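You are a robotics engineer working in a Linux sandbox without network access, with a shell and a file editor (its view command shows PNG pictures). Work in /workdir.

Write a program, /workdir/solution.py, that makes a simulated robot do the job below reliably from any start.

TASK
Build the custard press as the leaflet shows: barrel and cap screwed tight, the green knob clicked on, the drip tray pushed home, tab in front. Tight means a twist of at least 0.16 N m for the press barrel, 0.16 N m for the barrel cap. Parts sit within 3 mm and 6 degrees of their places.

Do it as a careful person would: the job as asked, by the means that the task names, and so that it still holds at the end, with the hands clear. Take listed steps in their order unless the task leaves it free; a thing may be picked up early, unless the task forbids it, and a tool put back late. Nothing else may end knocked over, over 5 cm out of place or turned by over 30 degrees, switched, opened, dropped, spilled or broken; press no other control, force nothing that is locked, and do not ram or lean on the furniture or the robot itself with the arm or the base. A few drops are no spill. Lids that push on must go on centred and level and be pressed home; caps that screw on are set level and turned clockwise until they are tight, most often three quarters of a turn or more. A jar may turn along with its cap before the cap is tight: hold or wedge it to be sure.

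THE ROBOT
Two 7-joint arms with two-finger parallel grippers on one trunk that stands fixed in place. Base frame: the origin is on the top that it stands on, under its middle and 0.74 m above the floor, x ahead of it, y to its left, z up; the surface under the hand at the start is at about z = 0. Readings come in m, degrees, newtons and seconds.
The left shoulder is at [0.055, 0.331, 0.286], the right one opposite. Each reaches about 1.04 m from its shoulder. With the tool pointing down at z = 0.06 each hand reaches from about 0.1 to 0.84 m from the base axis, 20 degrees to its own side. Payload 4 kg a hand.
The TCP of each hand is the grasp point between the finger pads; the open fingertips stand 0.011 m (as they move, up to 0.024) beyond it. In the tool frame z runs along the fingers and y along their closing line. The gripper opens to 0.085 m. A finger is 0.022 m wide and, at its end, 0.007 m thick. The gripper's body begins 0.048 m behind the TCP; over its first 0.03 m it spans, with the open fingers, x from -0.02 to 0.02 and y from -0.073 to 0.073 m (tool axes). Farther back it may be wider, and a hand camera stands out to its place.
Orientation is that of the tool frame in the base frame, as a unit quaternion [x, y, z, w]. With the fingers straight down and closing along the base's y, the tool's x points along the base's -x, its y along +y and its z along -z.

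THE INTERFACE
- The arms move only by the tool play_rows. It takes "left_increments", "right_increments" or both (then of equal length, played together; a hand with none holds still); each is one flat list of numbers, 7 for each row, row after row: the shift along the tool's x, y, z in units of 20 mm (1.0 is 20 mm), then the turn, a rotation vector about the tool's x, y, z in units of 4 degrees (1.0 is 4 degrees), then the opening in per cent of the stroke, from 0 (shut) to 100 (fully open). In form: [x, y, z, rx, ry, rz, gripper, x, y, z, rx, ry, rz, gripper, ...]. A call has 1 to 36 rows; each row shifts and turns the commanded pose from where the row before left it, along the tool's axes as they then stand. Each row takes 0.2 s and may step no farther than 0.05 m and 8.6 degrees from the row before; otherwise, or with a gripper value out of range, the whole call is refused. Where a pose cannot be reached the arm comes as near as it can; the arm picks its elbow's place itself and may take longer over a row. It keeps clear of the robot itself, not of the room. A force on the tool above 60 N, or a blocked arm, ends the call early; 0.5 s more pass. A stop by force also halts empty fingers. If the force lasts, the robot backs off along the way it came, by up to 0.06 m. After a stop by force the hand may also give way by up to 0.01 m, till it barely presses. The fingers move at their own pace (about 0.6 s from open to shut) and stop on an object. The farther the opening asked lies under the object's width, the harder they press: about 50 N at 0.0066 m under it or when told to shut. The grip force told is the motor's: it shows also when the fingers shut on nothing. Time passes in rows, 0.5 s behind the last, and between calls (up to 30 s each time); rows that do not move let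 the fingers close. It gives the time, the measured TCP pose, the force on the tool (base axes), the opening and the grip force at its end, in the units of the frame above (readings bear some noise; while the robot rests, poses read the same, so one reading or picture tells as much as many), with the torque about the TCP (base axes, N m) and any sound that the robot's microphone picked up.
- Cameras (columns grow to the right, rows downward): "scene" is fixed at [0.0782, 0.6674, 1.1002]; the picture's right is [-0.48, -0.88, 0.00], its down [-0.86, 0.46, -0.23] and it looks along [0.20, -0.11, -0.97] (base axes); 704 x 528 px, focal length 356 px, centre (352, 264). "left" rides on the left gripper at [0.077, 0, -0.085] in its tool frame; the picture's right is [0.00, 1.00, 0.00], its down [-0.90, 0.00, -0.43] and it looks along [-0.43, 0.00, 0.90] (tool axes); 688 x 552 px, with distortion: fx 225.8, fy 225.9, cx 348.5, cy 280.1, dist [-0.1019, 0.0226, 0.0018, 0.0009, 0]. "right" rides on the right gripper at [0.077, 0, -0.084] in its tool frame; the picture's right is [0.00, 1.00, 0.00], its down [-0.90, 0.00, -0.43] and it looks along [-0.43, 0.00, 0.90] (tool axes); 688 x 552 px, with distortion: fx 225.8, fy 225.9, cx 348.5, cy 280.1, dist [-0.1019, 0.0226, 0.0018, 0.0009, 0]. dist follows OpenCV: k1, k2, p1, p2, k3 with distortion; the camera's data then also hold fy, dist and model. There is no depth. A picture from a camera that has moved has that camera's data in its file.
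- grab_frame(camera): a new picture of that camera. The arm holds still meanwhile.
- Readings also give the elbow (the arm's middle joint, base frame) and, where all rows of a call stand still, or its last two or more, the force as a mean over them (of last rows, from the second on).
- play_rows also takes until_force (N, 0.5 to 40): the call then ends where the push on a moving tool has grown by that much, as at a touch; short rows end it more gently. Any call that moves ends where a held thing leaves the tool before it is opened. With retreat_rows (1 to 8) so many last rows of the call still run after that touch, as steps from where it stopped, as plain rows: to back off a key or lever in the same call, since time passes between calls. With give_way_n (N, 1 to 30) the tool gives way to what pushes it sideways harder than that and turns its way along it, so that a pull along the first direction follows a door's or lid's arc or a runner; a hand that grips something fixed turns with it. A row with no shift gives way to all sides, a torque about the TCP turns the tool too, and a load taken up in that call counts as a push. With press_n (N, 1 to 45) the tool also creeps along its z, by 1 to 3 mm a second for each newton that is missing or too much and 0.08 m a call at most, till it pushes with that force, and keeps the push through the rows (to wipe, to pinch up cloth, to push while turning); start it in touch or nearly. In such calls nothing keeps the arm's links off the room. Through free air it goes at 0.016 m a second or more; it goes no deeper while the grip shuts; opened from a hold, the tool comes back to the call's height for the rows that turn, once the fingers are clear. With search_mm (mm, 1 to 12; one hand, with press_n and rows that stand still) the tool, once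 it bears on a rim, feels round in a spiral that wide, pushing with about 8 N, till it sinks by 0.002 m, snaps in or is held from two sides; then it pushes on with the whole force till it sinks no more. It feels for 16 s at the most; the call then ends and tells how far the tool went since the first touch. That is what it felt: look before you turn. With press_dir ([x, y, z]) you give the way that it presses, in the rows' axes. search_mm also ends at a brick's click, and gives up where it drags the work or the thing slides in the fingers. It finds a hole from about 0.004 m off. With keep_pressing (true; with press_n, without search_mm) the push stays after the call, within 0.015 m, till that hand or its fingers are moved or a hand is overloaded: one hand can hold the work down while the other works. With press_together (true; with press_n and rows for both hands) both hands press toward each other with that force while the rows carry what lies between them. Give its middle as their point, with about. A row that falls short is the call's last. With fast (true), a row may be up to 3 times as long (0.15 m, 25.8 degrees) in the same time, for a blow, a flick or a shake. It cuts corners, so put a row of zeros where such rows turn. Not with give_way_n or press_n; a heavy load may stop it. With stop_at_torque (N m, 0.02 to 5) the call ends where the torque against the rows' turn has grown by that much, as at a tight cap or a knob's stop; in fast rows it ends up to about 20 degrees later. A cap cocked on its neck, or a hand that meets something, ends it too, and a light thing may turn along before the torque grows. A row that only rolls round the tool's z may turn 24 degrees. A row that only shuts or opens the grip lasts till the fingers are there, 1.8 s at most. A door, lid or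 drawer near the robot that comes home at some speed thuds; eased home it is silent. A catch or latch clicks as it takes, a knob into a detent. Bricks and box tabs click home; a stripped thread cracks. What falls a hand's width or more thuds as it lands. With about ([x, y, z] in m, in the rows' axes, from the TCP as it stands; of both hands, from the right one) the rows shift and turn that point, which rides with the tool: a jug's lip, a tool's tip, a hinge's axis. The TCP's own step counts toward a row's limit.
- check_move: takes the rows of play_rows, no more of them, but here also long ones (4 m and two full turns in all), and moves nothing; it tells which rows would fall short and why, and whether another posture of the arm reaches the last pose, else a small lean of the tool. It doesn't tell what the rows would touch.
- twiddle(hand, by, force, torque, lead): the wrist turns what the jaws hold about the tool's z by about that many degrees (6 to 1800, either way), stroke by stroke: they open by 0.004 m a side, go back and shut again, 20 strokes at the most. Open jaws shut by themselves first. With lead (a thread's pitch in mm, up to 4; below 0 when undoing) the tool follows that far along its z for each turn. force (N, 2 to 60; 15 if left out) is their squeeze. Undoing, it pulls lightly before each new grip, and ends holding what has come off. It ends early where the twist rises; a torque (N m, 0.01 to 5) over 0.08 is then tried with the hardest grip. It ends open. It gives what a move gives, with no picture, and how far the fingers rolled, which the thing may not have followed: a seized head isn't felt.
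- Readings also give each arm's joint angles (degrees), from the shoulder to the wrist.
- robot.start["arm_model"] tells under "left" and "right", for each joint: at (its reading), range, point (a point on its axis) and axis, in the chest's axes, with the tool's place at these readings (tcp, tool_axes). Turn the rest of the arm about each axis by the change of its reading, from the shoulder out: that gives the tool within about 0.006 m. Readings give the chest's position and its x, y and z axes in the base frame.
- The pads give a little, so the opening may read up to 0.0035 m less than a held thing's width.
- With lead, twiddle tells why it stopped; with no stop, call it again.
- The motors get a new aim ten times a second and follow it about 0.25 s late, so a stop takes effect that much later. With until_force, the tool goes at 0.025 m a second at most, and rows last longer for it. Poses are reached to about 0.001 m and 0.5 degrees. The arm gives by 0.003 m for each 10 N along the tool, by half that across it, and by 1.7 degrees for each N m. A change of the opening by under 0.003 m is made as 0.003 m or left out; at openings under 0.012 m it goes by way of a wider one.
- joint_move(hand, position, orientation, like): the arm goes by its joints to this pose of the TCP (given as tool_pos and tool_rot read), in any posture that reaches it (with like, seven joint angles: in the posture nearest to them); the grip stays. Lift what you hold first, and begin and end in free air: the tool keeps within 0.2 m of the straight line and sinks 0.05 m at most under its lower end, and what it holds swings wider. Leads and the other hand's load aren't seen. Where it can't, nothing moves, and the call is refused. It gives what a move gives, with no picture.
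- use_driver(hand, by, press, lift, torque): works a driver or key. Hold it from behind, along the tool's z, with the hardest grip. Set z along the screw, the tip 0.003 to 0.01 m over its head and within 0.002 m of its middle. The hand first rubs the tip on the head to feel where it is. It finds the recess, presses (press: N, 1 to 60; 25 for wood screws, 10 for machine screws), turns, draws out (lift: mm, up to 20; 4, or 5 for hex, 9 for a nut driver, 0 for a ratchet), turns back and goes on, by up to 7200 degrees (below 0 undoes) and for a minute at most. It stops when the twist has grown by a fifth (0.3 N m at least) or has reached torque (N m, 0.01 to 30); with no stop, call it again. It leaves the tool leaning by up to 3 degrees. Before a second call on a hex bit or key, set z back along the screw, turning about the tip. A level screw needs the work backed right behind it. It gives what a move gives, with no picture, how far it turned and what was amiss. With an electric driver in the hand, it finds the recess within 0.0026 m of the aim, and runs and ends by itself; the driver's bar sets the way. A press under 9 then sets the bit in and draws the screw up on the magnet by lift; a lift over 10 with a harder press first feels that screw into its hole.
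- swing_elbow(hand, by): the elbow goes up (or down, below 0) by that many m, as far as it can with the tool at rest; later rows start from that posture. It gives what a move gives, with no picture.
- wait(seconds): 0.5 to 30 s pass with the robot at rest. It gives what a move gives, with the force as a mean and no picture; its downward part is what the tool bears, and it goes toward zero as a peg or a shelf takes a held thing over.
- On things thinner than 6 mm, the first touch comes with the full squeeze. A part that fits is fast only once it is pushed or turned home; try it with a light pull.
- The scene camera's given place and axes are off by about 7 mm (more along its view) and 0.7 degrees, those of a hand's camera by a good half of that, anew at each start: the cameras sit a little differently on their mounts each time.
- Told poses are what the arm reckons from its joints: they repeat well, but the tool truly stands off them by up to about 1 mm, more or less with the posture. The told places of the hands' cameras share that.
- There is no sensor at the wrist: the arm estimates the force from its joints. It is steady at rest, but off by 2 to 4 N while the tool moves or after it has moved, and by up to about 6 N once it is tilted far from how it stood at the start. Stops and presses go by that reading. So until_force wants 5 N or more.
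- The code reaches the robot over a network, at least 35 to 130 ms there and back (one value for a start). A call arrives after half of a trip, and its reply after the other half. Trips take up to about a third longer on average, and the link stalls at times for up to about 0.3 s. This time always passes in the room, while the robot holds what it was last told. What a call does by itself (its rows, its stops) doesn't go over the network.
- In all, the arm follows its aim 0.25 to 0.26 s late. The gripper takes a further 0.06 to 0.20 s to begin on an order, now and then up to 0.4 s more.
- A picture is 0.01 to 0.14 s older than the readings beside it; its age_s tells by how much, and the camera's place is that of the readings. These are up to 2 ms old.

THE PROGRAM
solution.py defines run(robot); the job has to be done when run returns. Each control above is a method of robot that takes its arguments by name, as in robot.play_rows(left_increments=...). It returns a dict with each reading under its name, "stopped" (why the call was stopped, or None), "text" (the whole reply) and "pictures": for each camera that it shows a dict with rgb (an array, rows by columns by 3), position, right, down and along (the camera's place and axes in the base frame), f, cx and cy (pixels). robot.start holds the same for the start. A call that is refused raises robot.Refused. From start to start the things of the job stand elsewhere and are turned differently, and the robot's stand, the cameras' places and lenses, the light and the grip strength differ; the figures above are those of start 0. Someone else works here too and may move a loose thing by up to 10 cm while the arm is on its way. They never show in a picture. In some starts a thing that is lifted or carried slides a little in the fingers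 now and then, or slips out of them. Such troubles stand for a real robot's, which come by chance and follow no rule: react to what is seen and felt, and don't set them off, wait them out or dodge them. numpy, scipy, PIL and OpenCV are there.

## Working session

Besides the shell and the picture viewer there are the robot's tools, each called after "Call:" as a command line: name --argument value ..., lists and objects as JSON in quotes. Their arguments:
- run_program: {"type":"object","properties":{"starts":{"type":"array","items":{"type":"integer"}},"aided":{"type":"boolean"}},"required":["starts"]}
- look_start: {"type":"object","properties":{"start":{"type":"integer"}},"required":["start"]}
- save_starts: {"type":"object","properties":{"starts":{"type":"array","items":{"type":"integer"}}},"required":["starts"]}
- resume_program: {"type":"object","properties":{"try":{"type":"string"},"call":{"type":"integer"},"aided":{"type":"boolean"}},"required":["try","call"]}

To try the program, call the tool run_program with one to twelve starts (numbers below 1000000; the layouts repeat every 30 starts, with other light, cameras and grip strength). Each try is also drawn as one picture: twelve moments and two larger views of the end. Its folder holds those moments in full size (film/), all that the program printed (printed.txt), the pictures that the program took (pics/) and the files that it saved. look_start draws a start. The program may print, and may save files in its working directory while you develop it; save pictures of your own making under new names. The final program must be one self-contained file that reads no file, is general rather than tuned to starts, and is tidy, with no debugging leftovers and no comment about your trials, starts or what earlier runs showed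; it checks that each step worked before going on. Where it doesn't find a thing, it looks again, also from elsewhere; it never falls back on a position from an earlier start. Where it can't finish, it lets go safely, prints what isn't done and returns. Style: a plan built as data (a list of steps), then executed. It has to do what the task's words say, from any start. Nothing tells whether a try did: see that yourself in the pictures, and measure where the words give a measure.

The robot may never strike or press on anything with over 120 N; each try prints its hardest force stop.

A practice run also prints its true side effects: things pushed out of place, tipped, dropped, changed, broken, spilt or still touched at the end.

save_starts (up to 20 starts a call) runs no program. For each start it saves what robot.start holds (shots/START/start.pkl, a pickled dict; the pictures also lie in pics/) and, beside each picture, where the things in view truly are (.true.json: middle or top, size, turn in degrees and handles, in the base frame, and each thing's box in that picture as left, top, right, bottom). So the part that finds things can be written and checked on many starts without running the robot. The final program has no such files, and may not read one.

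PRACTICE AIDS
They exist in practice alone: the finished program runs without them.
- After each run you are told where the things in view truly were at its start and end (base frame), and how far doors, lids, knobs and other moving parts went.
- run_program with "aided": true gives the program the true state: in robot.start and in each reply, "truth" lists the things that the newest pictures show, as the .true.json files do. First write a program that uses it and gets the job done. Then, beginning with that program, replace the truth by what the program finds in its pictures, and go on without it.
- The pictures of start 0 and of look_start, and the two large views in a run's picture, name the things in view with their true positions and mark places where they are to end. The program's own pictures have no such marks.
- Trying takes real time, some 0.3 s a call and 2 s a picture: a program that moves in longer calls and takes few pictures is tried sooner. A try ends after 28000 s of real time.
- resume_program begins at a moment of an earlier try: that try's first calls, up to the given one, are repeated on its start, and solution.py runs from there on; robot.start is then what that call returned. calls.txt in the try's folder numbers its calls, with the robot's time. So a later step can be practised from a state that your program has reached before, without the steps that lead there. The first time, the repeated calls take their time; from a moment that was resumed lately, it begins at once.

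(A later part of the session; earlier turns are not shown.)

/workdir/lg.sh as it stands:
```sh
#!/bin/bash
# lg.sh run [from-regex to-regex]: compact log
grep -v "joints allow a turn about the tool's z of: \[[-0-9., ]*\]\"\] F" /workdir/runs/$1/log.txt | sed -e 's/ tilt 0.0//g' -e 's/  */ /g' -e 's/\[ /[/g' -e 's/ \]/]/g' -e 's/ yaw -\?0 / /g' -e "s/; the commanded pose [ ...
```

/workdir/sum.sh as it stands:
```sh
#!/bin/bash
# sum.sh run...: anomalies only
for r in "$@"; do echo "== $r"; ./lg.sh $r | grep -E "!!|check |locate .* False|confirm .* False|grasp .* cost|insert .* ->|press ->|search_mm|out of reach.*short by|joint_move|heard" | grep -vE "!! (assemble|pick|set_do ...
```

Call:
run_program --starts '[71,66,79,83,85,62,64,72,73,84,88,89]' --aided true

```text
start 71: the program ran to its end; ended at 844 s after 380 calls; force stops 0; side effects: none; picture: runs/032_start71/film.png
truly, at the start (base frame, m): press stand middle [0.405, 0.139, 0.037], turned 8.0 degrees; steel nozzle middle [0.462, 0.56, 0.018], turned 98.0 degrees; blue nozzle middle [0.361, 0.595, 0.018], turned 57.0 degrees; seal ring middle [0.2, 0.405, 0.046], turned 102.0 degrees; press piston middle [0.321, -0.047, 0.062], turned 56.0 degrees; portion collar middle [0.332, 0.288, 0.01], turned 33.0 degrees; drip tray middle [0.134, 0.152, 0.018], turned -122.0 degrees; press barrel middle [0.193, 0.03, 0.048], turned 82.0 degrees; barrel cap middle [0.442, 0.401, 0.009], turned 121.0 degrees; palm knob middle [0.365, 0.503, 0.016], turned -90.0 degrees; custard press leaflet middle [0.625, 0.295, 0.133], turned -90.0 degrees; custard pot middle [0.355, 0.79, 0.015], turned -90.0 degrees; small cracker sandwich middle [0.26, 0.79, 0.011], turned -85.0 degrees; nozzle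 holder middle [0.2, 0.405, 0.023], turned -78.0 degrees
truly, at the end (base frame, m): press stand middle [0.405, 0.139, 0.037], turned 6.0 degrees; blue nozzle middle [0.461, 0.171, 0.059], turned 65.0 degrees; press piston middle [0.375, 0.161, 0.15], turned 62.0 degrees; portion collar middle [0.375, 0.161, 0.18], turned 39.0 degrees; drip tray middle [0.377, 0.155, 0.03], turned 6.0 degrees; press barrel middle [0.375, 0.161, 0.114], turned 118.0 degrees; barrel cap middle [0.375, 0.161, 0.161], turned 127.0 degrees; palm knob middle [0.375, 0.161, 0.214], turned 26.0 degrees; nozzle holder middle [0.2, 0.405, 0.023], turned -78.0 degrees; fried spring roll middle [0.145, 0.79, 0.012], turned -6.0 degrees
truly, parts that move: pink snack box right inner wall turns from 90 (shut) to 0 (open) degrees: 0 at the start, 0 to 0 on the way, 0 at the end; pink snack box right wall top turns from 90 (shut) to 0 (open) degrees: 0 at the start, 0 to 0 on the way, 0 at the end; pink snack box right lid wing turns from 90 (shut) to 0 (open) degrees: 0 at the start, 0 to 0 on the way, 0 at the end; pink snack box right back ear turns from 90 (shut) to 0 (open) degrees: 0 at the start, 0 to 0 on the way, 0 at the end
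Trouble: the drip tray does not go in.
The custard press is built.

start 66: the program ran to its end; ended at 984 s after 372 calls; force stops 0; side effects: none; picture: runs/032_start66/film.png
truly, at the start (base frame, m): press stand middle [0.279, 0.306, 0.037], turned 140.0 degrees; steel nozzle middle [0.623, 0.34, 0.018], turned -38.0 degrees; blue nozzle middle [0.365, 0.452, 0.018], turned -135.0 degrees; seal ring middle [0.46, 0.41, 0.046], turned 45.0 degrees; press piston middle [0.475, 0.124, 0.062], turned 175.0 degrees; portion collar middle [0.414, 0.196, 0.01], turned -167.0 degrees; drip tray middle [0.171, 0.151, 0.018], turned -116.0 degrees; press barrel middle [0.202, 0.034, 0.048], turned 36.0 degrees; barrel cap middle [0.487, 0.302, 0.009], turned -139.0 degrees; palm knob middle [0.551, 0.214, 0.016], turned -151.0 degrees; fried spring roll middle [0.591, 0.668, 0.012], turned -51.0 degrees; nozzle holder middle [0.46, 0.41, 0.023], turned -135.0 degrees; custard press leaflet middle [0.596, 0.007, 0.133], turned -131.0 degrees; small cracker sandwich middle [0.672, 0.587, 0.011], turned -130.0 degrees; custard pot middle [0.739, 0.52, 0.015], turned -135.0 degrees; pink snack box right inner wall middle [0.709, 0.705, 0.001], turned to 0.0 degrees (shut 90.0, open 0.0)
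truly, at the end (base frame, m): press stand middle [0.281, 0.306, 0.037], turned 137.0 degrees; blue nozzle middle [0.22, 0.328, 0.059], turned -138.0 degrees; press piston middle [0.283, 0.27, 0.15], turned 72.0 degrees; portion collar middle [0.283, 0.27, 0.18], turned -40.0 degrees; drip tray middle [0.289, 0.274, 0.03], turned 137.0 degrees; press barrel middle [0.283, 0.269, 0.114], turned 174.0 degrees; barrel cap middle [0.283, 0.269, 0.161], turned -2.0 degrees; palm knob middle [0.562, 0.147, 0.016], turned -153.0 degrees; brown egg middle [-0.072, -0.233, 0.036], turned 45.0 degrees; brown egg middle [-0.12, -0.281, 0.036], turned 45.0 degrees; brown egg middle [-0.12, -0.185, 0.036], turned 45.0 degrees; brown egg middle [-0.168, -0.233, 0.036], turned 45.0 degrees; egg holder middle [-0.12, -0.233, 0.011], turned -135.0 degrees; long sleeve middle [-0.06, -0.138, 0.03], turned 45.0 degrees; lifting knob middle [0.0, -0.17, 0.018], turned 45.0 degrees; short sleeve middle [-0.016, -0.093, 0.015], turned 45.0 degrees
truly, parts that move: pink snack box right inner wall turns from 90 (shut) to 0 (open) degrees: 0 at the start, 0 to 0 on the way, 0 at the end
Trouble: the drip tray is not between the fingers.
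Trouble: stopped in row 7 (left hand): the held thing left the tool; the commanded pose is now the measured one.
Trouble: there is no way to take the knob.
Trouble: there is no way to take the knob.
Trouble: there is no way to take the knob.
Trouble: there is no way to take the knob.
Trouble: there is no way to take the knob.
Not done: knob clicked on.

start 79: the program ran to its end; ended at 951 s after 399 calls; force stops 0; side effects: none; picture: runs/032_start79/film.png
truly, at the start (base frame, m): press stand middle [0.325, 0.143, 0.037], turned 175.0 degrees; steel nozzle middle [0.06, 0.227, 0.018], turned -85.0 degrees; blue nozzle middle [0.269, 0.436, 0.018], turned -98.0 degrees; seal ring middle [0.168, 0.406, 0.046], turned 98.0 degrees; press piston middle [0.257, -0.184, 0.062], turned 62.0 degrees; portion collar middle [0.413, 0.007, 0.01], turned 133.0 degrees; drip tray middle [0.194, -0.024, 0.018], turned -108.0 degrees; press barrel middle [0.074, -0.125, 0.048], turned 123.0 degrees; barrel cap middle [0.371, 0.288, 0.009], turned 68.0 degrees; palm knob middle [0.379, 0.385, 0.016], turned 117.0 degrees; custard press leaflet middle [0.565, 0.177, 0.133], turned -94.0 degrees; custard pot middle [0.305, 0.64, 0.015], turned -90.0 degrees; nozzle holder middle [0.168, 0.406, 0.023], turned -82.0 degrees
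truly, at the end (base frame, m): press stand middle [0.325, 0.143, 0.037], turned 175.0 degrees; blue nozzle middle [0.263, 0.124, 0.059], turned 118.0 degrees; press piston middle [0.349, 0.115, 0.15], turned -63.0 degrees; portion collar middle [0.349, 0.116, 0.18], turned -32.0 degrees; drip tray middle [0.349, 0.122, 0.03], turned 175.0 degrees; press barrel middle [0.349, 0.116, 0.114], turned -1.0 degrees; barrel cap middle [0.349, 0.116, 0.161], turned 52.0 degrees; palm knob middle [0.349, 0.115, 0.214], turned -8.0 degrees; fried spring roll middle [0.095, 0.64, 0.012], turned -6.0 degrees; small cracker sandwich middle [0.21, 0.64, 0.011], turned -85.0 degrees; nozzle holder middle [0.168, 0.407, 0.023], turned -82.0 degrees; pink snack box right inner wall middle [0.152, 0.75, 0.001], turned to 0.0 degrees (shut 90.0, open 0.0); custard pot middle [0.305, 0.64, 0.015], turned -90.0 degrees
truly, parts that move: pink snack box right inner wall turns from 90 (shut) to 0 (open) degrees: 0 at the start, 0 to 0 on the way, 0 at the end; pink snack box right wall top turns from 90 (shut) to 0 (open) degrees: 0 at the start, 0 to 0 on the way, 0 at the end; pink snack box right front ear turns from 90 (shut) to 0 (open) degrees: -0 at the start, -0 to -0 on the way, -0 at the end; pink snack box right outer wall turns from 90 (shut) to 0 (open) degrees: -0 at the start, -0 to -0 on the way, -0 at the end
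Trouble: the steel nozzle is not between the fingers.
Trouble: the arm fell short.
The custard press is built.

start 83: the program ran to its end; ended at 910 s after 415 calls; force stops 0; side effects: none; picture: runs/032_start83/film.png
truly, at the start (base frame, m): press stand middle [0.439, 0.132, 0.037], turned -139.0 degrees; steel nozzle middle [0.253, 0.363, 0.018], turned -116.0 degrees; blue nozzle middle [0.369, 0.264, 0.018], turned 79.0 degrees; seal ring middle [0.46, 0.41, 0.046], turned 45.0 degrees; press piston middle [0.211, 0.224, 0.062], turned 14.0 degrees; portion collar middle [0.147, 0.253, 0.01], turned 123.0 degrees; drip tray middle [0.26, 0.095, 0.018], turned -140.0 degrees; press barrel middle [0.062, 0.118, 0.028], turned 29.0 degrees; barrel cap middle [0.551, 0.291, 0.009], turned 40.0 degrees; palm knob middle [0.583, 0.382, 0.016], turned -51.0 degrees; fried spring roll middle [0.591, 0.668, 0.012], turned -51.0 degrees; nozzle holder middle [0.46, 0.41, 0.023], turned -135.0 degrees; small cracker sandwich middle [0.672, 0.587, 0.011], turned -130.0 degrees; custard press leaflet middle [0.615, 0.026, 0.133], turned -134.0 degrees; pink snack box right inner wall middle [0.709, 0.705, 0.001], turned to 0.0 degrees (shut 90.0, open 0.0); custard pot middle [0.739, 0.52, 0.015], turned -135.0 degrees
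truly, at the end (base frame, m): press stand middle [0.439, 0.135, 0.037], turned -143.0 degrees; steel nozzle middle [0.475, 0.132, 0.067], turned 103.0 degrees; blue nozzle middle [0.407, 0.08, 0.059], turned 56.0 degrees; seal ring middle [0.475, 0.132, 0.085], turned -66.0 degrees; press piston middle [0.198, 0.107, 0.013], turned -11.0 degrees; portion collar middle [0.147, 0.253, 0.01], turned 123.0 degrees; drip tray middle [0.471, 0.136, 0.03], turned -143.0 degrees; press barrel middle [0.475, 0.131, 0.114], turned 29.0 degrees; barrel cap middle [0.551, 0.291, 0.009], turned 40.0 degrees; palm knob middle [0.583, 0.382, 0.016], turned -51.0 degrees; brown egg middle [-0.072, -0.233, 0.036], turned 45.0 degrees; brown egg middle [-0.12, -0.281, 0.036], turned 45.0 degrees; brown egg middle [-0.12, -0.185, 0.036], turned 45.0 degrees; brown egg middle [-0.168, -0.233, 0.036], turned 45.0 degrees; egg holder middle [-0.12, -0.233, 0.011], turned -135.0 degrees; long sleeve middle [-0.06, -0.138, 0.03], turned 45.0 degrees
truly, parts that move: pink snack box right inner wall turns from 90 (shut) to 0 (open) degrees: 0 at the start, 0 to 0 on the way, 0 at the end
Trouble: stopped in row 6 (left hand): the held thing left the tool; the commanded pose is now the measured one.
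Trouble: the arm fell short.
Trouble: the arm fell short.
Trouble: the arm fell short.
Trouble: the arm fell short.
Trouble: the arm fell short.
Not done: piston in the barrel; cap screwed tight; collar on the rod; knob clicked on.

start 85: the program ran to its end; ended at 1061 s after 444 calls; force stops 0; side effects: none; picture: runs/032_start85/film.png
truly, at the start (base frame, m): press stand middle [0.44, 0.547, 0.037], turned 91.0 degrees; steel nozzle middle [0.308, 0.679, 0.018], turned 169.0 degrees; blue nozzle middle [0.314, 0.602, 0.018], turned 61.0 degrees; seal ring middle [0.16, 0.76, 0.046], turned 77.0 degrees; press piston middle [0.182, 0.343, 0.062], turned -165.0 degrees; portion collar middle [0.322, 0.533, 0.01], turned 135.0 degrees; drip tray middle [0.226, 0.481, 0.018], turned 78.0 degrees; press barrel middle [0.309, 0.343, 0.028], turned 161.0 degrees; barrel cap middle [0.375, 0.768, 0.009], turned 70.0 degrees; palm knob middle [0.371, 0.89, 0.016], turned 56.0 degrees; nozzle holder middle [0.16, 0.76, 0.023], turned -103.0 degrees; brown egg middle [0.314, -0.016, 0.036], turned 90.0 degrees; lifting knob middle [0.32, 0.08, 0.018], turned 90.0 degrees; brown egg middle [0.314, -0.084, 0.036], turned 90.0 degrees; brown egg middle [0.246, -0.016, 0.036], turned 90.0 degrees; long sleeve middle [0.255, 0.06, 0.03], turned 90.0 degrees
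truly, at the end (base frame, m): press stand middle [0.444, 0.544, 0.037], turned 83.0 degrees; blue nozzle middle [0.426, 0.606, 0.059], turned 142.0 degrees; press piston middle [0.416, 0.521, 0.15], turned -82.0 degrees; portion collar middle [0.416, 0.521, 0.18], turned -52.0 degrees; drip tray middle [0.423, 0.52, 0.03], turned 82.0 degrees; press barrel middle [0.416, 0.521, 0.114], turned -93.0 degrees; barrel cap middle [0.416, 0.521, 0.161], turned 155.0 degrees; palm knob middle [0.416, 0.521, 0.214], turned 139.0 degrees; long sleeve middle [0.255, 0.06, 0.03], turned 90.0 degrees; short sleeve middle [0.255, 0.123, 0.015], turned 90.0 degrees; lifting knob middle [0.32, 0.08, 0.018], turned 90.0 degrees; brown egg middle [0.314, -0.016, 0.036], turned 90.0 degrees; egg holder middle [0.28, -0.05, 0.011], turned -90.0 degrees; brown egg middle [0.246, -0.084, 0.036], turned 90.0 degrees; brown egg middle [0.314, -0.084, 0.036], turned 90.0 degrees
truly, parts that move: pink snack box right inner wall turns from 90 (shut) to 0 (open) degrees: 0 at the start, 0 to 0 on the way, 0 at the end; pink snack box right wall top turns from 90 (shut) to 0 (open) degrees: 0 at the start, 0 to 0 on the way, 0 at the end; pink snack box right outer wall turns from 90 (shut) to 0 (open) degrees: -0 at the start, -0 to -0 on the way, -0 at the end; pink snack box right back ear turns from 90 (shut) to 0 (open) degrees: 0 at the start, 0 to 0 on the way, 0 at the end
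Trouble: the arm fell short.
Trouble: stopped in row 10 (left hand): the arm was blocked (upper arm on something outside); the commanded pose is now the measured one.
The custard press is built.

start 62: the program ran to its end; ended at 918 s after 420 calls; force stops 0; side effects: none; picture: runs/032_start62/film.png
truly, at the start (base frame, m): press stand middle [0.329, 0.243, 0.037], turned 141.0 degrees; steel nozzle middle [0.572, 0.224, 0.018], turned -56.0 degrees; blue nozzle middle [0.376, 0.584, 0.018], turned -59.0 degrees; seal ring middle [0.47, 0.413, 0.046], turned 45.0 degrees; press piston middle [0.103, 0.029, 0.062], turned -112.0 degrees; portion collar middle [0.385, 0.098, 0.01], turned -135.0 degrees; drip tray middle [0.179, 0.148, 0.018], turned -31.0 degrees; press barrel middle [0.27, 0.078, 0.048], turned 46.0 degrees; barrel cap middle [0.49, 0.287, 0.009], turned 31.0 degrees; palm knob middle [0.608, 0.365, 0.016], turned 72.0 degrees; custard press leaflet middle [0.484, -0.068, 0.133], turned -130.0 degrees; nozzle holder middle [0.47, 0.413, 0.023], turned -135.0 degrees; fried spring roll middle [0.591, 0.668, 0.012], turned -51.0 degrees; small cracker sandwich middle [0.672, 0.587, 0.011], turned -130.0 degrees; pink snack box right inner wall middle [0.709, 0.705, 0.001], turned to 0.0 degrees (shut 90.0, open 0.0); custard pot middle [0.739, 0.52, 0.015], turned -135.0 degrees
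truly, at the end (base frame, m): press stand middle [0.33, 0.243, 0.037], turned 141.0 degrees; blue nozzle middle [0.268, 0.261, 0.059], turned -77.0 degrees; press piston middle [0.335, 0.206, 0.15], turned 139.0 degrees; portion collar middle [0.335, 0.206, 0.18], turned -174.0 degrees; drip tray middle [0.34, 0.211, 0.03], turned 141.0 degrees; press barrel middle [0.335, 0.207, 0.114], turned 172.0 degrees; barrel cap middle [0.335, 0.207, 0.161], turned -55.0 degrees; palm knob middle [0.335, 0.206, 0.214], turned -37.0 degrees; brown egg middle [-0.072, -0.233, 0.036], turned 45.0 degrees; brown egg middle [-0.12, -0.281, 0.036], turned 45.0 degrees; brown egg middle [-0.12, -0.185, 0.036], turned 45.0 degrees; brown egg middle [-0.168, -0.233, 0.036], turned 45.0 degrees; egg holder middle [-0.12, -0.233, 0.011], turned -135.0 degrees; long sleeve middle [-0.06, -0.138, 0.03], turned 45.0 degrees; lifting knob middle [0.0, -0.17, 0.018], turned 45.0 degrees; short sleeve middle [-0.016, -0.093, 0.015], turned 45.0 degrees
truly, parts that move: pink snack box right inner wall turns from 90 (shut) to 0 (open) degrees: 0 at the start, 0 to 0 on the way, 0 at the end
Trouble: stopped in row 12 (left hand): the held thing left the tool; the commanded pose is now the measured one.
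The custard press is built.

start 64: the program ran to its end; ended at 819 s after 362 calls; force stops 0; side effects: none; picture: runs/032_start64/film.png
truly, at the start (base frame, m): press stand middle [0.4, 0.493, 0.037], turned 88.0 degrees; steel nozzle middle [0.19, 0.511, 0.018], turned 72.0 degrees; blue nozzle middle [0.11, 0.667, 0.018], turned 178.0 degrees; seal ring middle [0.238, 0.705, 0.046], turned 91.0 degrees; press piston middle [0.409, 0.361, 0.062], turned 175.0 degrees; portion collar middle [0.473, 0.357, 0.01], turned 23.0 degrees; drip tray middle [0.189, 0.382, 0.018], turned 124.0 degrees; press barrel middle [0.318, 0.302, 0.048], turned 124.0 degrees; barrel cap middle [0.352, 0.643, 0.009], turned 128.0 degrees; palm knob middle [0.443, 0.693, 0.016], turned -29.0 degrees; custard press leaflet middle [0.614, 0.524, 0.133], turned -89.0 degrees; lifting knob middle [0.32, -0.02, 0.018], turned 90.0 degrees; long sleeve middle [0.255, -0.04, 0.03], turned 90.0 degrees; short sleeve middle [0.255, 0.023, 0.015], turned 90.0 degrees; brown egg middle [0.314, -0.116, 0.036], turned 90.0 degrees; brown egg middle [0.246, -0.116, 0.036], turned 90.0 degrees
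truly, at the end (base frame, m): press stand middle [0.4, 0.493, 0.037], turned 88.0 degrees; blue nozzle middle [0.377, 0.552, 0.059], turned -3.0 degrees; press piston middle [0.375, 0.467, 0.15], turned -96.0 degrees; portion collar middle [0.375, 0.467, 0.18], turned 112.0 degrees; drip tray middle [0.381, 0.466, 0.03], turned 88.0 degrees; press barrel middle [0.374, 0.467, 0.114], turned -147.0 degrees; barrel cap middle [0.374, 0.467, 0.161], turned -5.0 degrees; palm knob middle [0.375, 0.467, 0.214], turned 149.0 degrees; short sleeve middle [0.255, 0.023, 0.015], turned 90.0 degrees; long sleeve middle [0.255, -0.04, 0.03], turned 90.0 degrees; lifting knob middle [0.32, -0.02, 0.018], turned 90.0 degrees; brown egg middle [0.246, -0.116, 0.036], turned 90.0 degrees
truly, parts that move: pink snack box right inner wall turns from 90 (shut) to 0 (open) degrees: 0 at the start, 0 to 0 on the way, 0 at the end; pink snack box right wall top turns from 90 (shut) to 0 (open) degrees: 0 at the start, 0 to 0 on the way, 0 at the end
Trouble: the fingers did not close on the drip tray.
The custard press is built.

start 72: the program ran to its end; ended at 935 s after 407 calls; force stops 0; side effects: none; picture: runs/032_start72/film.png
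truly, at the start (base frame, m): press stand middle [0.231, 0.592, 0.037], turned -180.0 degrees; steel nozzle middle [0.114, 0.798, 0.018], turned -127.0 degrees; blue nozzle middle [0.422, 0.784, 0.018], turned -44.0 degrees; seal ring middle [0.212, 0.855, 0.046], turned 90.0 degrees; press piston middle [0.457, 0.286, 0.062], turned 89.0 degrees; portion collar middle [0.144, 0.453, 0.01], turned 119.0 degrees; drip tray middle [0.325, 0.444, 0.018], turned -95.0 degrees; press barrel middle [0.324, 0.32, 0.048], turned 85.0 degrees; barrel cap middle [0.336, 0.735, 0.009], turned 82.0 degrees; palm knob middle [0.427, 0.862, 0.016], turned 89.0 degrees; brown egg middle [0.314, -0.016, 0.036], turned 90.0 degrees; lifting knob middle [0.32, 0.08, 0.018], turned 90.0 degrees; long sleeve middle [0.255, 0.06, 0.03], turned 90.0 degrees; brown egg middle [0.246, -0.016, 0.036], turned 90.0 degrees; brown egg middle [0.314, -0.084, 0.036], turned 90.0 degrees; short sleeve middle [0.255, 0.123, 0.015], turned 90.0 degrees
truly, at the end (base frame, m): press stand middle [0.232, 0.591, 0.037], turned 179.0 degrees; blue nozzle middle [0.173, 0.568, 0.059], turned 65.0 degrees; press piston middle [0.259, 0.566, 0.15], turned 56.0 degrees; portion collar middle [0.259, 0.566, 0.18], turned -62.0 degrees; drip tray middle [0.259, 0.573, 0.03], turned 179.0 degrees; press barrel middle [0.259, 0.566, 0.114], turned 53.0 degrees; barrel cap middle [0.259, 0.566, 0.161], turned -116.0 degrees; palm knob middle [0.259, 0.566, 0.214], turned 58.0 degrees; long sleeve middle [0.255, 0.06, 0.03], turned 90.0 degrees; short sleeve middle [0.255, 0.123, 0.015], turned 90.0 degrees; lifting knob middle [0.32, 0.08, 0.018], turned 90.0 degrees; brown egg middle [0.246, -0.016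, 0.036], turned 90.0 degrees; brown egg middle [0.314, -0.016, 0.036], turned 90.0 degrees; egg holder middle [0.28, -0.05, 0.011], turned -90.0 degrees; brown egg middle [0.246, -0.084, 0.036], turned 90.0 degrees; brown egg middle [0.314, -0.084, 0.036], turned 90.0 degrees
truly, parts that move: pink snack box right inner wall turns from 90 (shut) to 0 (open) degrees: 0 at the start, 0 to 0 on the way, 0 at the end; pink snack box right wall top turns from 90 (shut) to 0 (open) degrees: 0 at the start, 0 to 0 on the way, 0 at the end
Trouble: stopped in row 7 (left hand): the held thing left the tool; the commanded pose is now the measured one.
Trouble: stopped in row 6 (left hand): the held thing left the tool; the commanded pose is now the measured one.
The custard press is built.

start 73: the program ran to its end; ended at 897 s after 410 calls; force stops 0; side effects: none; picture: runs/032_start73/film.png
truly, at the start (base frame, m): press stand middle [0.368, 0.185, 0.037], turned -129.0 degrees; steel nozzle middle [0.365, 0.491, 0.018], turned 32.0 degrees; blue nozzle middle [0.249, 0.332, 0.018], turned -56.0 degrees; seal ring middle [0.472, 0.433, 0.046], turned 48.0 degrees; press piston middle [0.196, 0.242, 0.062], turned 156.0 degrees; portion collar middle [0.145, -0.058, 0.01], turned 76.0 degrees; drip tray middle [0.271, 0.026, 0.018], turned -138.0 degrees; press barrel middle [0.157, 0.067, 0.048], turned 60.0 degrees; barrel cap middle [0.543, 0.229, 0.009], turned 113.0 degrees; palm knob middle [0.612, 0.371, 0.016], turned 29.0 degrees; custard press leaflet middle [0.564, -0.006, 0.133], turned -141.0 degrees; fried spring roll middle [0.591, 0.668, 0.012], turned -51.0 degrees; nozzle holder middle [0.472, 0.433, 0.023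], turned -132.0 degrees; small cracker sandwich middle [0.672, 0.587, 0.011], turned -130.0 degrees; pink snack box right inner wall middle [0.709, 0.705, 0.001], turned to 0.0 degrees (shut 90.0, open 0.0)
truly, at the end (base frame, m): press stand middle [0.368, 0.186, 0.037], turned -129.0 degrees; blue nozzle middle [0.35, 0.125, 0.059], turned -137.0 degrees; press piston middle [0.405, 0.19, 0.15], turned 67.0 degrees; portion collar middle [0.405, 0.191, 0.18], turned 56.0 degrees; drip tray middle [0.399, 0.194, 0.03], turned -129.0 degrees; press barrel middle [0.405, 0.191, 0.114], turned 107.0 degrees; barrel cap middle [0.405, 0.191, 0.161], turned -2.0 degrees; palm knob middle [0.405, 0.19, 0.214], turned 179.0 degrees; brown egg middle [-0.072, -0.233, 0.036], turned 45.0 degrees; brown egg middle [-0.12, -0.281, 0.036], turned 45.0 degrees; brown egg middle [-0.12, -0.185, 0.036], turned 45.0 degrees; brown egg middle [-0.168, -0.233, 0.036], turned 45.0 degrees; egg holder middle [-0.12, -0.233, 0.011], turned -135.0 degrees; long sleeve middle [-0.06, -0.138, 0.03], turned 45.0 degrees; lifting knob middle [0.0, -0.17, 0.018], turned 45.0 degrees; short sleeve middle [-0.016, -0.093, 0.015], turned 45.0 degrees
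truly, parts that move: pink snack box right inner wall turns from 90 (shut) to 0 (open) degrees: 0 at the start, 0 to 0 on the way, 0 at the end; pink snack box right wall top turns from 90 (shut) to 0 (open) degrees: 0 at the start, 0 to 0 on the way, 0 at the end
Trouble: stopped in row 5 (left hand): the held thing left the tool; the commanded pose is now the measured one.
Trouble: stopped in row 11 (left hand): the held thing left the tool; the commanded pose is now the measured one.
The custard press is built.

start 84: the program ran to its end; ended at 821 s after 363 calls; force stops 0; side effects: none; picture: runs/032_start84/film.png
truly, at the start (base frame, m): press stand middle [0.343, 0.206, 0.037], turned -138.0 degrees; steel nozzle middle [0.322, 0.424, 0.018], turned 71.0 degrees; blue nozzle middle [0.406, 0.066, 0.018], turned -38.0 degrees; seal ring middle [0.448, 0.419, 0.046], turned 49.0 degrees; press piston middle [0.156, 0.008, 0.062], turned 4.0 degrees; portion collar middle [0.24, -0.064, 0.01], turned 146.0 degrees; drip tray middle [0.238, 0.088, 0.018], turned -126.0 degrees; press barrel middle [0.082, 0.186, 0.048], turned 11.0 degrees; barrel cap middle [0.522, 0.242, 0.009], turned 1.0 degrees; palm knob middle [0.646, 0.318, 0.016], turned -135.0 degrees; nozzle holder middle [0.448, 0.419, 0.023], turned -131.0 degrees; small cracker sandwich middle [0.672, 0.587, 0.011], turned -130.0 degrees; fried spring roll middle [0.591, 0.668, 0.012], turned -51.0 degrees; custard pot middle [0.739, 0.52, 0.015], turned -135.0 degrees; custard press leaflet middle [0.644, 0.062, 0.133], turned -136.0 degrees
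truly, at the end (base frame, m): press stand middle [0.343, 0.208, 0.037], turned -140.0 degrees; blue nozzle middle [0.314, 0.151, 0.059], turned 13.0 degrees; press piston middle [0.38, 0.205, 0.15], turned -106.0 degrees; portion collar middle [0.38, 0.205, 0.18], turned 36.0 degrees; drip tray middle [0.376, 0.211, 0.03], turned -140.0 degrees; press barrel middle [0.38, 0.206, 0.114], turned -58.0 degrees; barrel cap middle [0.38, 0.206, 0.161], turned -109.0 degrees; palm knob middle [0.38, 0.205, 0.214], turned 115.0 degrees; brown egg middle [-0.072, -0.233, 0.036], turned 45.0 degrees; brown egg middle [-0.12, -0.281, 0.036], turned 45.0 degrees; brown egg middle [-0.12, -0.185, 0.036], turned 45.0 degrees; brown egg middle [-0.168, -0.233, 0.036], turned 45.0 degrees; egg holder middle [-0.12, -0.233, 0.011], turned -135.0 degrees; long sleeve middle [-0.06, -0.138, 0.03], turned 45.0 degrees; lifting knob middle [0.0, -0.17, 0.018], turned 45.0 degrees; short sleeve middle [-0.016, -0.093, 0.015], turned 45.0 degrees
The custard press is built.

start 88: the program ran to its end; ended at 839 s after 358 calls; force stops 0; side effects: none; picture: runs/032_start88/film.png
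truly, at the start (base frame, m): press stand middle [0.279, 0.578, 0.037], turned 91.0 degrees; steel nozzle middle [0.186, 0.933, 0.016], turned -163.0 degrees; blue nozzle middle [0.12, 0.655, 0.018], turned 62.0 degrees; seal ring middle [0.232, 0.802, 0.046], turned 91.0 degrees; press piston middle [0.32, 0.285, 0.062], turned 17.0 degrees; portion collar middle [0.496, 0.415, 0.01], turned -116.0 degrees; drip tray middle [0.269, 0.421, 0.018], turned -87.0 degrees; press barrel middle [0.171, 0.337, 0.048], turned 87.0 degrees; barrel cap middle [0.341, 0.746, 0.009], turned -118.0 degrees; palm knob middle [0.325, 0.868, 0.016], turned 68.0 degrees; brown egg middle [0.314, -0.016, 0.036], turned 90.0 degrees; brown egg middle [0.314, -0.084, 0.036], turned 90.0 degrees; nozzle holder middle [0.232, 0.802, 0.023], turned -89.0 degrees; lifting knob middle [0.32, 0.08, 0.018], turned 90.0 degrees; brown egg middle [0.246, -0.016, 0.036], turned 90.0 degrees; long sleeve middle [0.255, 0.06, 0.03], turned 90.0 degrees
truly, at the end (base frame, m): press stand middle [0.279, 0.578, 0.037], turned 91.0 degrees; blue nozzle middle [0.252, 0.637, 0.059], turned 150.0 degrees; press piston middle [0.255, 0.55, 0.15], turned 107.0 degrees; portion collar middle [0.255, 0.551, 0.18], turned -25.0 degrees; drip tray middle [0.261, 0.551, 0.03], turned 91.0 degrees; press barrel middle [0.254, 0.551, 0.114], turned 179.0 degrees; barrel cap middle [0.254, 0.551, 0.161], turned -104.0 degrees; palm knob middle [0.255, 0.55, 0.214], turned 159.0 degrees; long sleeve middle [0.255, 0.06, 0.03], turned 90.0 degrees; short sleeve middle [0.255, 0.123, 0.015], turned 90.0 degrees; lifting knob middle [0.32, 0.08, 0.018], turned 90.0 degrees; brown egg middle [0.246, -0.016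, 0.036], turned 90.0 degrees; brown egg middle [0.314, -0.016, 0.036], turned 90.0 degrees; egg holder middle [0.28, -0.05, 0.011], turned -90.0 degrees; brown egg middle [0.246, -0.084, 0.036], turned 90.0 degrees; brown egg middle [0.314, -0.084, 0.036], turned 90.0 degrees
truly, parts that move: pink snack box right inner wall turns from 90 (shut) to 0 (open) degrees: 0 at the start, 0 to 0 on the way, 0 at the end; pink snack box right lid wing turns from 90 (shut) to 0 (open) degrees: 0 at the start, 0 to 0 on the way, 0 at the end; pink snack box right wall top turns from 90 (shut) to 0 (open) degrees: 0 at the start, 0 to 0 on the way, 0 at the end
The custard press is built.

start 89: the program ran to its end; ended at 831 s after 369 calls; force stops 0; side effects: none; picture: runs/032_start89/film.png
truly, at the start (base frame, m): press stand middle [0.275, 0.288, 0.037], turned 50.0 degrees; steel nozzle middle [0.631, 0.326, 0.018], turned -34.0 degrees; blue nozzle middle [0.459, 0.159, 0.018], turned -169.0 degrees; seal ring middle [0.49, 0.441, 0.046], turned 46.0 degrees; press piston middle [0.28, -0.066, 0.062], turned -166.0 degrees; portion collar middle [0.351, 0.18, 0.01], turned -72.0 degrees; drip tray middle [0.205, 0.125, 0.018], turned -141.0 degrees; press barrel middle [0.086, 0.065, 0.048], turned 58.0 degrees; barrel cap middle [0.502, 0.312, 0.009], turned 59.0 degrees; palm knob middle [0.568, 0.259, 0.016], turned -63.0 degrees; custard press leaflet middle [0.626, 0.081, 0.133], turned -139.0 degrees; nozzle holder middle [0.49, 0.441, 0.023], turned -134.0 degrees; fried spring roll middle [0.591, 0.668, 0.012], turned -51.0 degrees; small cracker sandwich middle [0.672, 0.587, 0.011], turned -130.0 degrees
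truly, at the end (base frame, m): press stand middle [0.274, 0.287, 0.037], turned 50.0 degrees; blue nozzle middle [0.293, 0.348, 0.059], turned -120.0 degrees; press piston middle [0.237, 0.283, 0.15], turned 53.0 degrees; portion collar middle [0.238, 0.283, 0.18], turned 138.0 degrees; drip tray middle [0.242, 0.278, 0.03], turned 50.0 degrees; press barrel middle [0.237, 0.283, 0.114], turned 149.0 degrees; barrel cap middle [0.237, 0.283, 0.161], turned 58.0 degrees; palm knob middle [0.237, 0.283, 0.214], turned 47.0 degrees; brown egg middle [-0.072, -0.233, 0.036], turned 45.0 degrees; brown egg middle [-0.12, -0.281, 0.036], turned 45.0 degrees; brown egg middle [-0.12, -0.185, 0.036], turned 45.0 degrees; brown egg middle [-0.168, -0.233, 0.036], turned 45.0 degrees; egg holder middle [-0.12, -0.233, 0.011], turned -135.0 degrees; long sleeve middle [-0.06, -0.138, 0.03], turned 45.0 degrees; lifting knob middle [0.0, -0.17, 0.018], turned 45.0 degrees; short sleeve middle [-0.016, -0.093, 0.015], turned 45.0 degrees
truly, parts that move: pink snack box right inner wall turns from 90 (shut) to 0 (open) degrees: 0 at the start, 0 to 0 on the way, 0 at the end; pink snack box right wall top turns from 90 (shut) to 0 (open) degrees: 0 at the start, 0 to 0 on the way, 0 at the end
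The custard press is built.
```

```bash
cd /workdir; ./sum.sh 032_start83 032_start85 032_start66 032_start79 032_start71 | cut -c1-700
```

```text
== 032_start83
p19 grasp drip tray -> cost 0.4 lean 0/0 w 32.0; p22 insert drip tray -> [-1.2 -73.8 12.1] tilt 0.2; p25 check drip tray q 0.59 [-0.2 -4.2 13.1] q 0.58 [-0.1 -4.6 12.5] tilt 0.9; 
p30 grasp steel nozzle -> cost 2.8 lean 15/15 w 46.3; p33 insert steel nozzle -> [0.4 -0.5 51.2] tilt 0.1; p35 check steel nozzle q 0.83 [0.3 -0.1 49.3] q 0.83 [0.3 -0.3 49.3] tilt 0.4; 
p40 grasp blue nozzle -> cost 1.9 lean 0/0 w 46.8; p43 insert blue nozzle -> [85.3 -0.5 42.9] tilt 0.1; p45 check blue nozzle q 0.79 [85.7 -0.5 40.9] q 0.80 [85.6 -0.4 40.9] tilt 0.3; 
p50 grasp seal ring -> cost 3.6 lean 12/12 w 10.9; p53 insert seal ring -> [0.1 -0.1 83.6] tilt 0.1; p55 check seal ring q 0.76 [-0.5 -0.4 81.8] q 0.78 [-0.5 -0.3 81.7] tilt 1.1; 
p60 grasp barrel -> cost 5.3 lean 36/65 w 46.8; p67 grasp barrel -> cost 0.1 lean 0/0 w 47.6; p70 insert barrel -> [0.6 -0.1 73.5] tilt 0.4; p72 check barrel q 0.68 [0.4 0.1 65.6] q 0.69 [0.1 0.5 65.6] tilt 0.3; 
p77 grasp piston -> cost 1.7 lean 15/15 w 9.9; p78 . play_rows {} ['heard: thud', 'stopped in row 6: the held thing left the tool']; p80 locate piston -> False ; p95 grasp piston -> cost 8.6 lean 13/85 w 9.9; p96 . play_rows {} ['left hand out of reach, approached as far as the arm can: row 26 (row 26: joint 4 at its end (1 is at the shoulder); short by 0.032 m and 0.0 degrees)']; p102 grasp piston -> cost 8.6 lean 16/85 w 9.9; p103 . play_rows {} ['left hand out of reach, approached as far as the arm can: row 26 (row 26: joint 4 at its end (1 is at the shoulder); short by 0.024 m and 0.0 degrees)']; p109 grasp piston -> cost 8.6 lean 13/85 w 9.6; p110 . play_rows {} ['left hand out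 of reach

== 032_start85
p19 grasp drip tray -> cost 4.6 lean 0/0 w 4.1; p22 insert drip tray -> [-0.4 -74.1 12.5] tilt 0.1; p25 check drip tray q 0.52 [-0.9 -5.1 12.4] q 0.63 [-0.1 -3.9 12.7] tilt 1.9; 
p30 grasp steel nozzle -> cost 1.0 lean 0/0 w 46.9; p33 insert steel nozzle -> [0. -0.2 51.3] tilt 0.2; p35 check steel nozzle q 0.78 [-0.7 0. 48.8] q 0.78 [-0.7 -0.1 48.9] tilt 0.3; 
p40 grasp blue nozzle -> cost 1.8 lean 0/0 w 46.2; p43 insert blue nozzle -> [86.2 -0.2 43.1] tilt 0.2; p45 check blue nozzle q 0.76 [86.1 -0.2 40.9] q 0.76 [86. -0.4 40.9] tilt 0.5; 
p50 grasp seal ring -> cost 3.6 lean 12/12 w 10.9; p53 insert seal ring -> [0.2 -0.3 84.7] tilt 0.1; p55 check seal ring q 0.79 [-0. -0.1 80.9] q 0.79 [0. -0.1 80.9] tilt 1.1; 
p60 grasp barrel -> cost 8.5 lean 22/85 w 47.3; p61 . play_rows {} ['left hand out of reach, approached as far as the arm can: row 11 (row 11: joint 4 at its end (1 is at the shoulder); short by 0.012 m and 0.0 degrees)']; p62 . play_rows {} ['left hand out of reach, approached as far as the arm can: row 6 (row 6: joint 1 at its end (1 is at the shoulder); short by 0.009 m and 0.0 degrees)']; p67 grasp barrel -> cost 8.3 lean 22/85 w 47.3; p74 grasp barrel -> cost 8.2 lean 22/85 w 47.6; p76 . joint_move {'hand': 'left', 'position': [0.35102378305268683, 0.22093221110474673, 0.16480794010330702], 'orientation': [-0.6428387273690906, 0.766001227607566, 3.053736864682763e-17, -0.000699927274580
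p91 grasp piston -> cost 2.3 lean 25/25 w 9.9; p94 insert piston -> [-1.2 -0.2 87.9]; p96 check piston q 0.62 [0. 0.3 89.1] q 0.64 [-0.6 0.2 88.1] tilt 0.5; 
p101 grasp barrel cap -> cost 0.3 lean 0/0 w 58.1; p104 insert barrel cap -> [-1. -0.2 158.1] tilt 0.2; p106 confirm stand -> False q 0.20 moved [0. 0.]; p108 check barrel cap q 0.83 [-0.1 0.1 151.3] q 0.83 [-0. 0.1 151.3] tilt 0.3; 
p113 grasp collar -> cost 2.1 lean 0/0 w 24.1; p116 insert collar -> [-0.3 0.3 169.4] tilt 0.1; p118 check collar q 0.75 [0.2 0.9 169.] q 0.73 [0.1 0.7 168.9] tilt 0.7; 
p123 grasp knob -> cost 0.0 lean 0/0 w 41.1; p126 insert knob -> [-0.5 -0.5 199.] tilt 0.2; p126 press -> [0.7 -1.3 198.7] tilt 0.3; p126 . play_rows {'press_n': 34} ['heard: snap', 'hardest press of base, trunk or arm so far: 31 N', 'stops so far: 1']; p126 press -> [0.6 -1.1 197.6] tilt 0.4; p128 check knob q 0.79 [0.2 -0.7 197.7] q 0.80 [-0. -0.7 197.7] tilt 0.7; 

== 032_start66
p18 confirm drip tray -> False q 0.05 moved [0. 0.]; p18 !! grasp the drip tray is not between the fingers; p23 grasp drip tray -> cost 8.1 lean 5/5 w 32.1; p26 insert drip tray -> [-1.5 -74.1 12.3] tilt 0.1; p29 check drip tray q 0.69 [-1. -4.6 11.2] q 0.56 [-1.9 -6.3 11.6] tilt 5.1; 
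p34 grasp steel nozzle -> cost 2.2 lean 5/5 w 46.7; p37 insert steel nozzle -> [0.4 0.5 50.8] tilt 0.3; p39 check steel nozzle q 0.60 [0.8 0.7 48.2] q 0.62 [1.1 0.2 47.9] tilt 1.3; 
p44 grasp blue nozzle -> cost 5.3 lean 15/15 w 46.7; p47 insert blue nozzle -> [85.9 0.1 43.9]; p49 check blue nozzle q 0.76 [86.3 0.2 41.4] q 0.77 [85.8 0.1 41.4] tilt 0.9; 
p54 grasp seal ring -> cost 3.6 lean 12/12 w 10.8; p57 insert seal ring -> [-0. 0.3 84.4] tilt 0.2; p59 check seal ring q 0.77 [-0. -0. 81.8] q 0.77 [-0. 0. 81.8] tilt 0.7; 
p64 grasp barrel -> cost 0.0 lean 0/0 w 47.5; p67 insert barrel -> [-0.7 -0.3 72.] tilt 0.3; p69 check barrel q 0.68 [-0. 0.2 65.1] q 0.70 [-0.3 0.2 64.9] tilt 0.3; 
p74 grasp piston -> cost 0.0 lean 0/0 w 10.0; p77 insert piston -> [-0.1 0.7 87.8] tilt 0.1; p79 check piston q 0.66 [0.4 0.4 86.2] q 0.67 [0.6 -0.1 86.1] tilt 0.4; 
p84 grasp barrel cap -> cost 0.3 lean 0/0 w 58.1; p87 insert barrel cap -> [-0.1 -0.4 157.4] tilt 0.1; p89 check barrel cap q 0.64 [0.2 1.4 150.9] q 0.67 [0.4 1. 151.2] tilt 0.9; 
p94 grasp collar -> cost 1.5 lean 0/0 w 23.5; p97 insert collar -> [0.5 0.2 169.6] tilt 0.1; p99 check collar q 0.71 [0.2 0.1 169.7] q 0.70 [0.1 0.1 169.7] tilt 0.5; 
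p104 grasp knob -> cost 0.0 lean 0/0 w 41.6; p105 . play_rows {} ['heard: thud', 'stopped in row 7: the held thing left the tool']; 

== 032_start79
p19 grasp drip tray -> cost 0.2 lean 0/0 w 32.0; p22 insert drip tray -> [-0.8 -74.1 12.4] tilt 0.3; p25 check drip tray q 0.59 [1. -4.6 12.3] q 0.61 [-0.6 -5.1 11.] tilt 2.5; 
p29 confirm steel nozzle -> False q 0.05 moved [0. 0.]; p29 !! grasp the steel nozzle is not between the fingers; p34 grasp steel nozzle -> cost 11.9 lean 33/55 w 46.8; p35 . play_rows {} ["left hand out of reach, approached as far as the arm can: row 14 (row 14: the arm would meet the robot's body; short by 0.024 m and 7.0 degrees)"]; p41 grasp steel nozzle -> cost 11.1 lean 36/65 w 46.4; p43 confirm stand -> False q 0.17 moved [0. 0.]; p45 confirm barrel cap -> False q 0.14 moved [0. 0.]; p45 locate barrel cap -> False ; p46 confirm stand -> False q 0.27 moved [0. 0.]; p48 confirm barrel cap -> False q 0.08 moved [0. 0.]; p48 locate barrel cap -> False ; p50 insert steel nozzle -> [-0.4 -0
p57 grasp blue nozzle -> cost 3.7 lean 5/5 w 46.8; p60 insert blue nozzle -> [86.4 -0.8 42.3] tilt 0.2; p62 check blue nozzle q 0.70 [86.5 -0.2 41.] q 0.70 [85.6 0.2 41.2] tilt 2.0; 
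p67 grasp seal ring -> cost 5.4 lean 18/18 w 12.0; p70 insert seal ring -> [0.1 0.2 84.5] tilt 0.2; p72 check seal ring q 0.70 [-0.4 0.4 81.6] q 0.75 [-0.3 0.6 81.7] tilt 2.7; 
p77 grasp barrel -> cost 0.0 lean 0/0 w 48.0; p80 insert barrel -> [0.7 0.5 72.8] tilt 0.4; p82 check barrel q 0.56 [-0.1 -0.1 64.1] q 0.57 [0.1 0.6 64.4] tilt 0.7; 
p87 grasp piston -> cost 0.0 lean 0/0 w 10.0; p90 insert piston -> [-0. -0.3 87.9] tilt 0.2; p92 check piston q 0.53 [0.7 0.9 86.3] q 0.53 [1.1 1.2 89.6] tilt 0.2; 
p97 grasp barrel cap -> cost 0.7 lean 0/0 w 58.8; p100 insert barrel cap -> [-0.3 0. 157.4] tilt 0.1; p102 check barrel cap q 0.74 [0.4 0.2 151.2] q 0.77 [0.2 0.1 151.2] tilt 0.7; 
p107 grasp collar -> cost 1.5 lean 0/0 w 24.0; p110 insert collar -> [0.2 -0.1 169.5] tilt 0.2; p112 check collar q 0.71 [0.6 0. 168.5] q 0.71 [1. -0.3 169.1] tilt 2.2; 
p117 grasp knob -> cost 0.2 lean 0/0 w 42.0; p120 insert knob -> [-0.2 0.1 199.2] tilt 0.4; p120 press -> [-1. 1.3 198.7] tilt 0.4; p120 . play_rows {'press_n': 34} ['heard: snap']; p120 press -> [-1.3 0.8 197.5] tilt 0.5; p122 check knob q 0.80 [0.1 0.6 197.1] q 0.81 [-0. 0.5 197.1] tilt 0.5; 

== 032_start71
p19 grasp drip tray -> cost 2.7 lean 25/25 w 32.0; p28 grasp drip tray -> cost 1.9 lean 1/0 w 32.0; p31 insert drip tray -> [-1.4 -73.9 12.] tilt 0.2; p34 check drip tray q 0.60 [1.3 -4.8 11.6] q 0.63 [1.9 -4.6 11.8] tilt 1.2; 
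p39 grasp steel nozzle -> cost 1.0 lean 0/0 w 46.5; p42 insert steel nozzle -> [0.4 0.2 50.5] tilt 0.2; p44 check steel nozzle q 0.71 [-0.4 0.4 49.] q 0.71 [-0.3 0.4 49.] tilt 0.1; 
p49 grasp blue nozzle -> cost 1.8 lean 0/0 w 46.5; p52 insert blue nozzle -> [86.5 -0.2 42.1] tilt 0.3; p54 check blue nozzle q 0.67 [86.6 0.3 40.1] q 0.66 [87. 0.2 40.] tilt 0.4; 
p59 grasp seal ring -> cost 4.3 lean 18/18 w 11.2; p62 insert seal ring -> [0.3 -0.1 84.2]; p64 check seal ring q 0.79 [0.6 0.1 80.6] q 0.81 [0.6 0.1 80.6] tilt 0.6; 
p69 grasp barrel -> cost 0.0 lean 0/0 w 47.5; p72 insert barrel -> [-0.5 0. 72.1] tilt 0.1; p74 check barrel q 0.50 [0.2 0. 65.7] q 0.49 [0. -0.3 65.5] tilt 0.3; 
p79 grasp piston -> cost 0.0 lean 0/0 w 9.5; p82 insert piston -> [-0.2 0.8 88.] tilt 0.4; p84 check piston q 0.60 [-0.1 0.4 86.6] q 0.60 [-0.1 0.6 86.8] tilt 0.2; 
p89 grasp barrel cap -> cost 0.4 lean 0/0 w 58.0; p92 insert barrel cap -> [-0.3 0.7 157.5] tilt 0.2; p94 check barrel cap q 0.70 [-0.4 -0.7 151.1] q 0.70 [-0.3 -0.7 151.1] tilt 0.4; 
p99 grasp collar -> cost 2.0 lean 0/0 w 23.5; p102 insert collar -> [-0.4 -0.2 169.6] tilt 0.2; p104 check collar q 0.69 [0.3 -0.3 169.2] q 0.70 [0.1 -0.5 169.5] tilt 1.3; 
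p109 grasp knob -> cost 0.1 lean 0/0 w 41.5; p112 insert knob -> [0. -0.1 199.1] tilt 0.2; p112 press -> [0.5 -0.5 198.7] tilt 0.4; p112 . play_rows {'press_n': 34} ['heard: snap']; p112 press -> [0.5 -0.7 197.5] tilt 0.4; p114 check knob q 0.67 [0.6 -0.5 197.6] q 0.67 [0.7 -0.4 197.7] tilt 0.4; 
```

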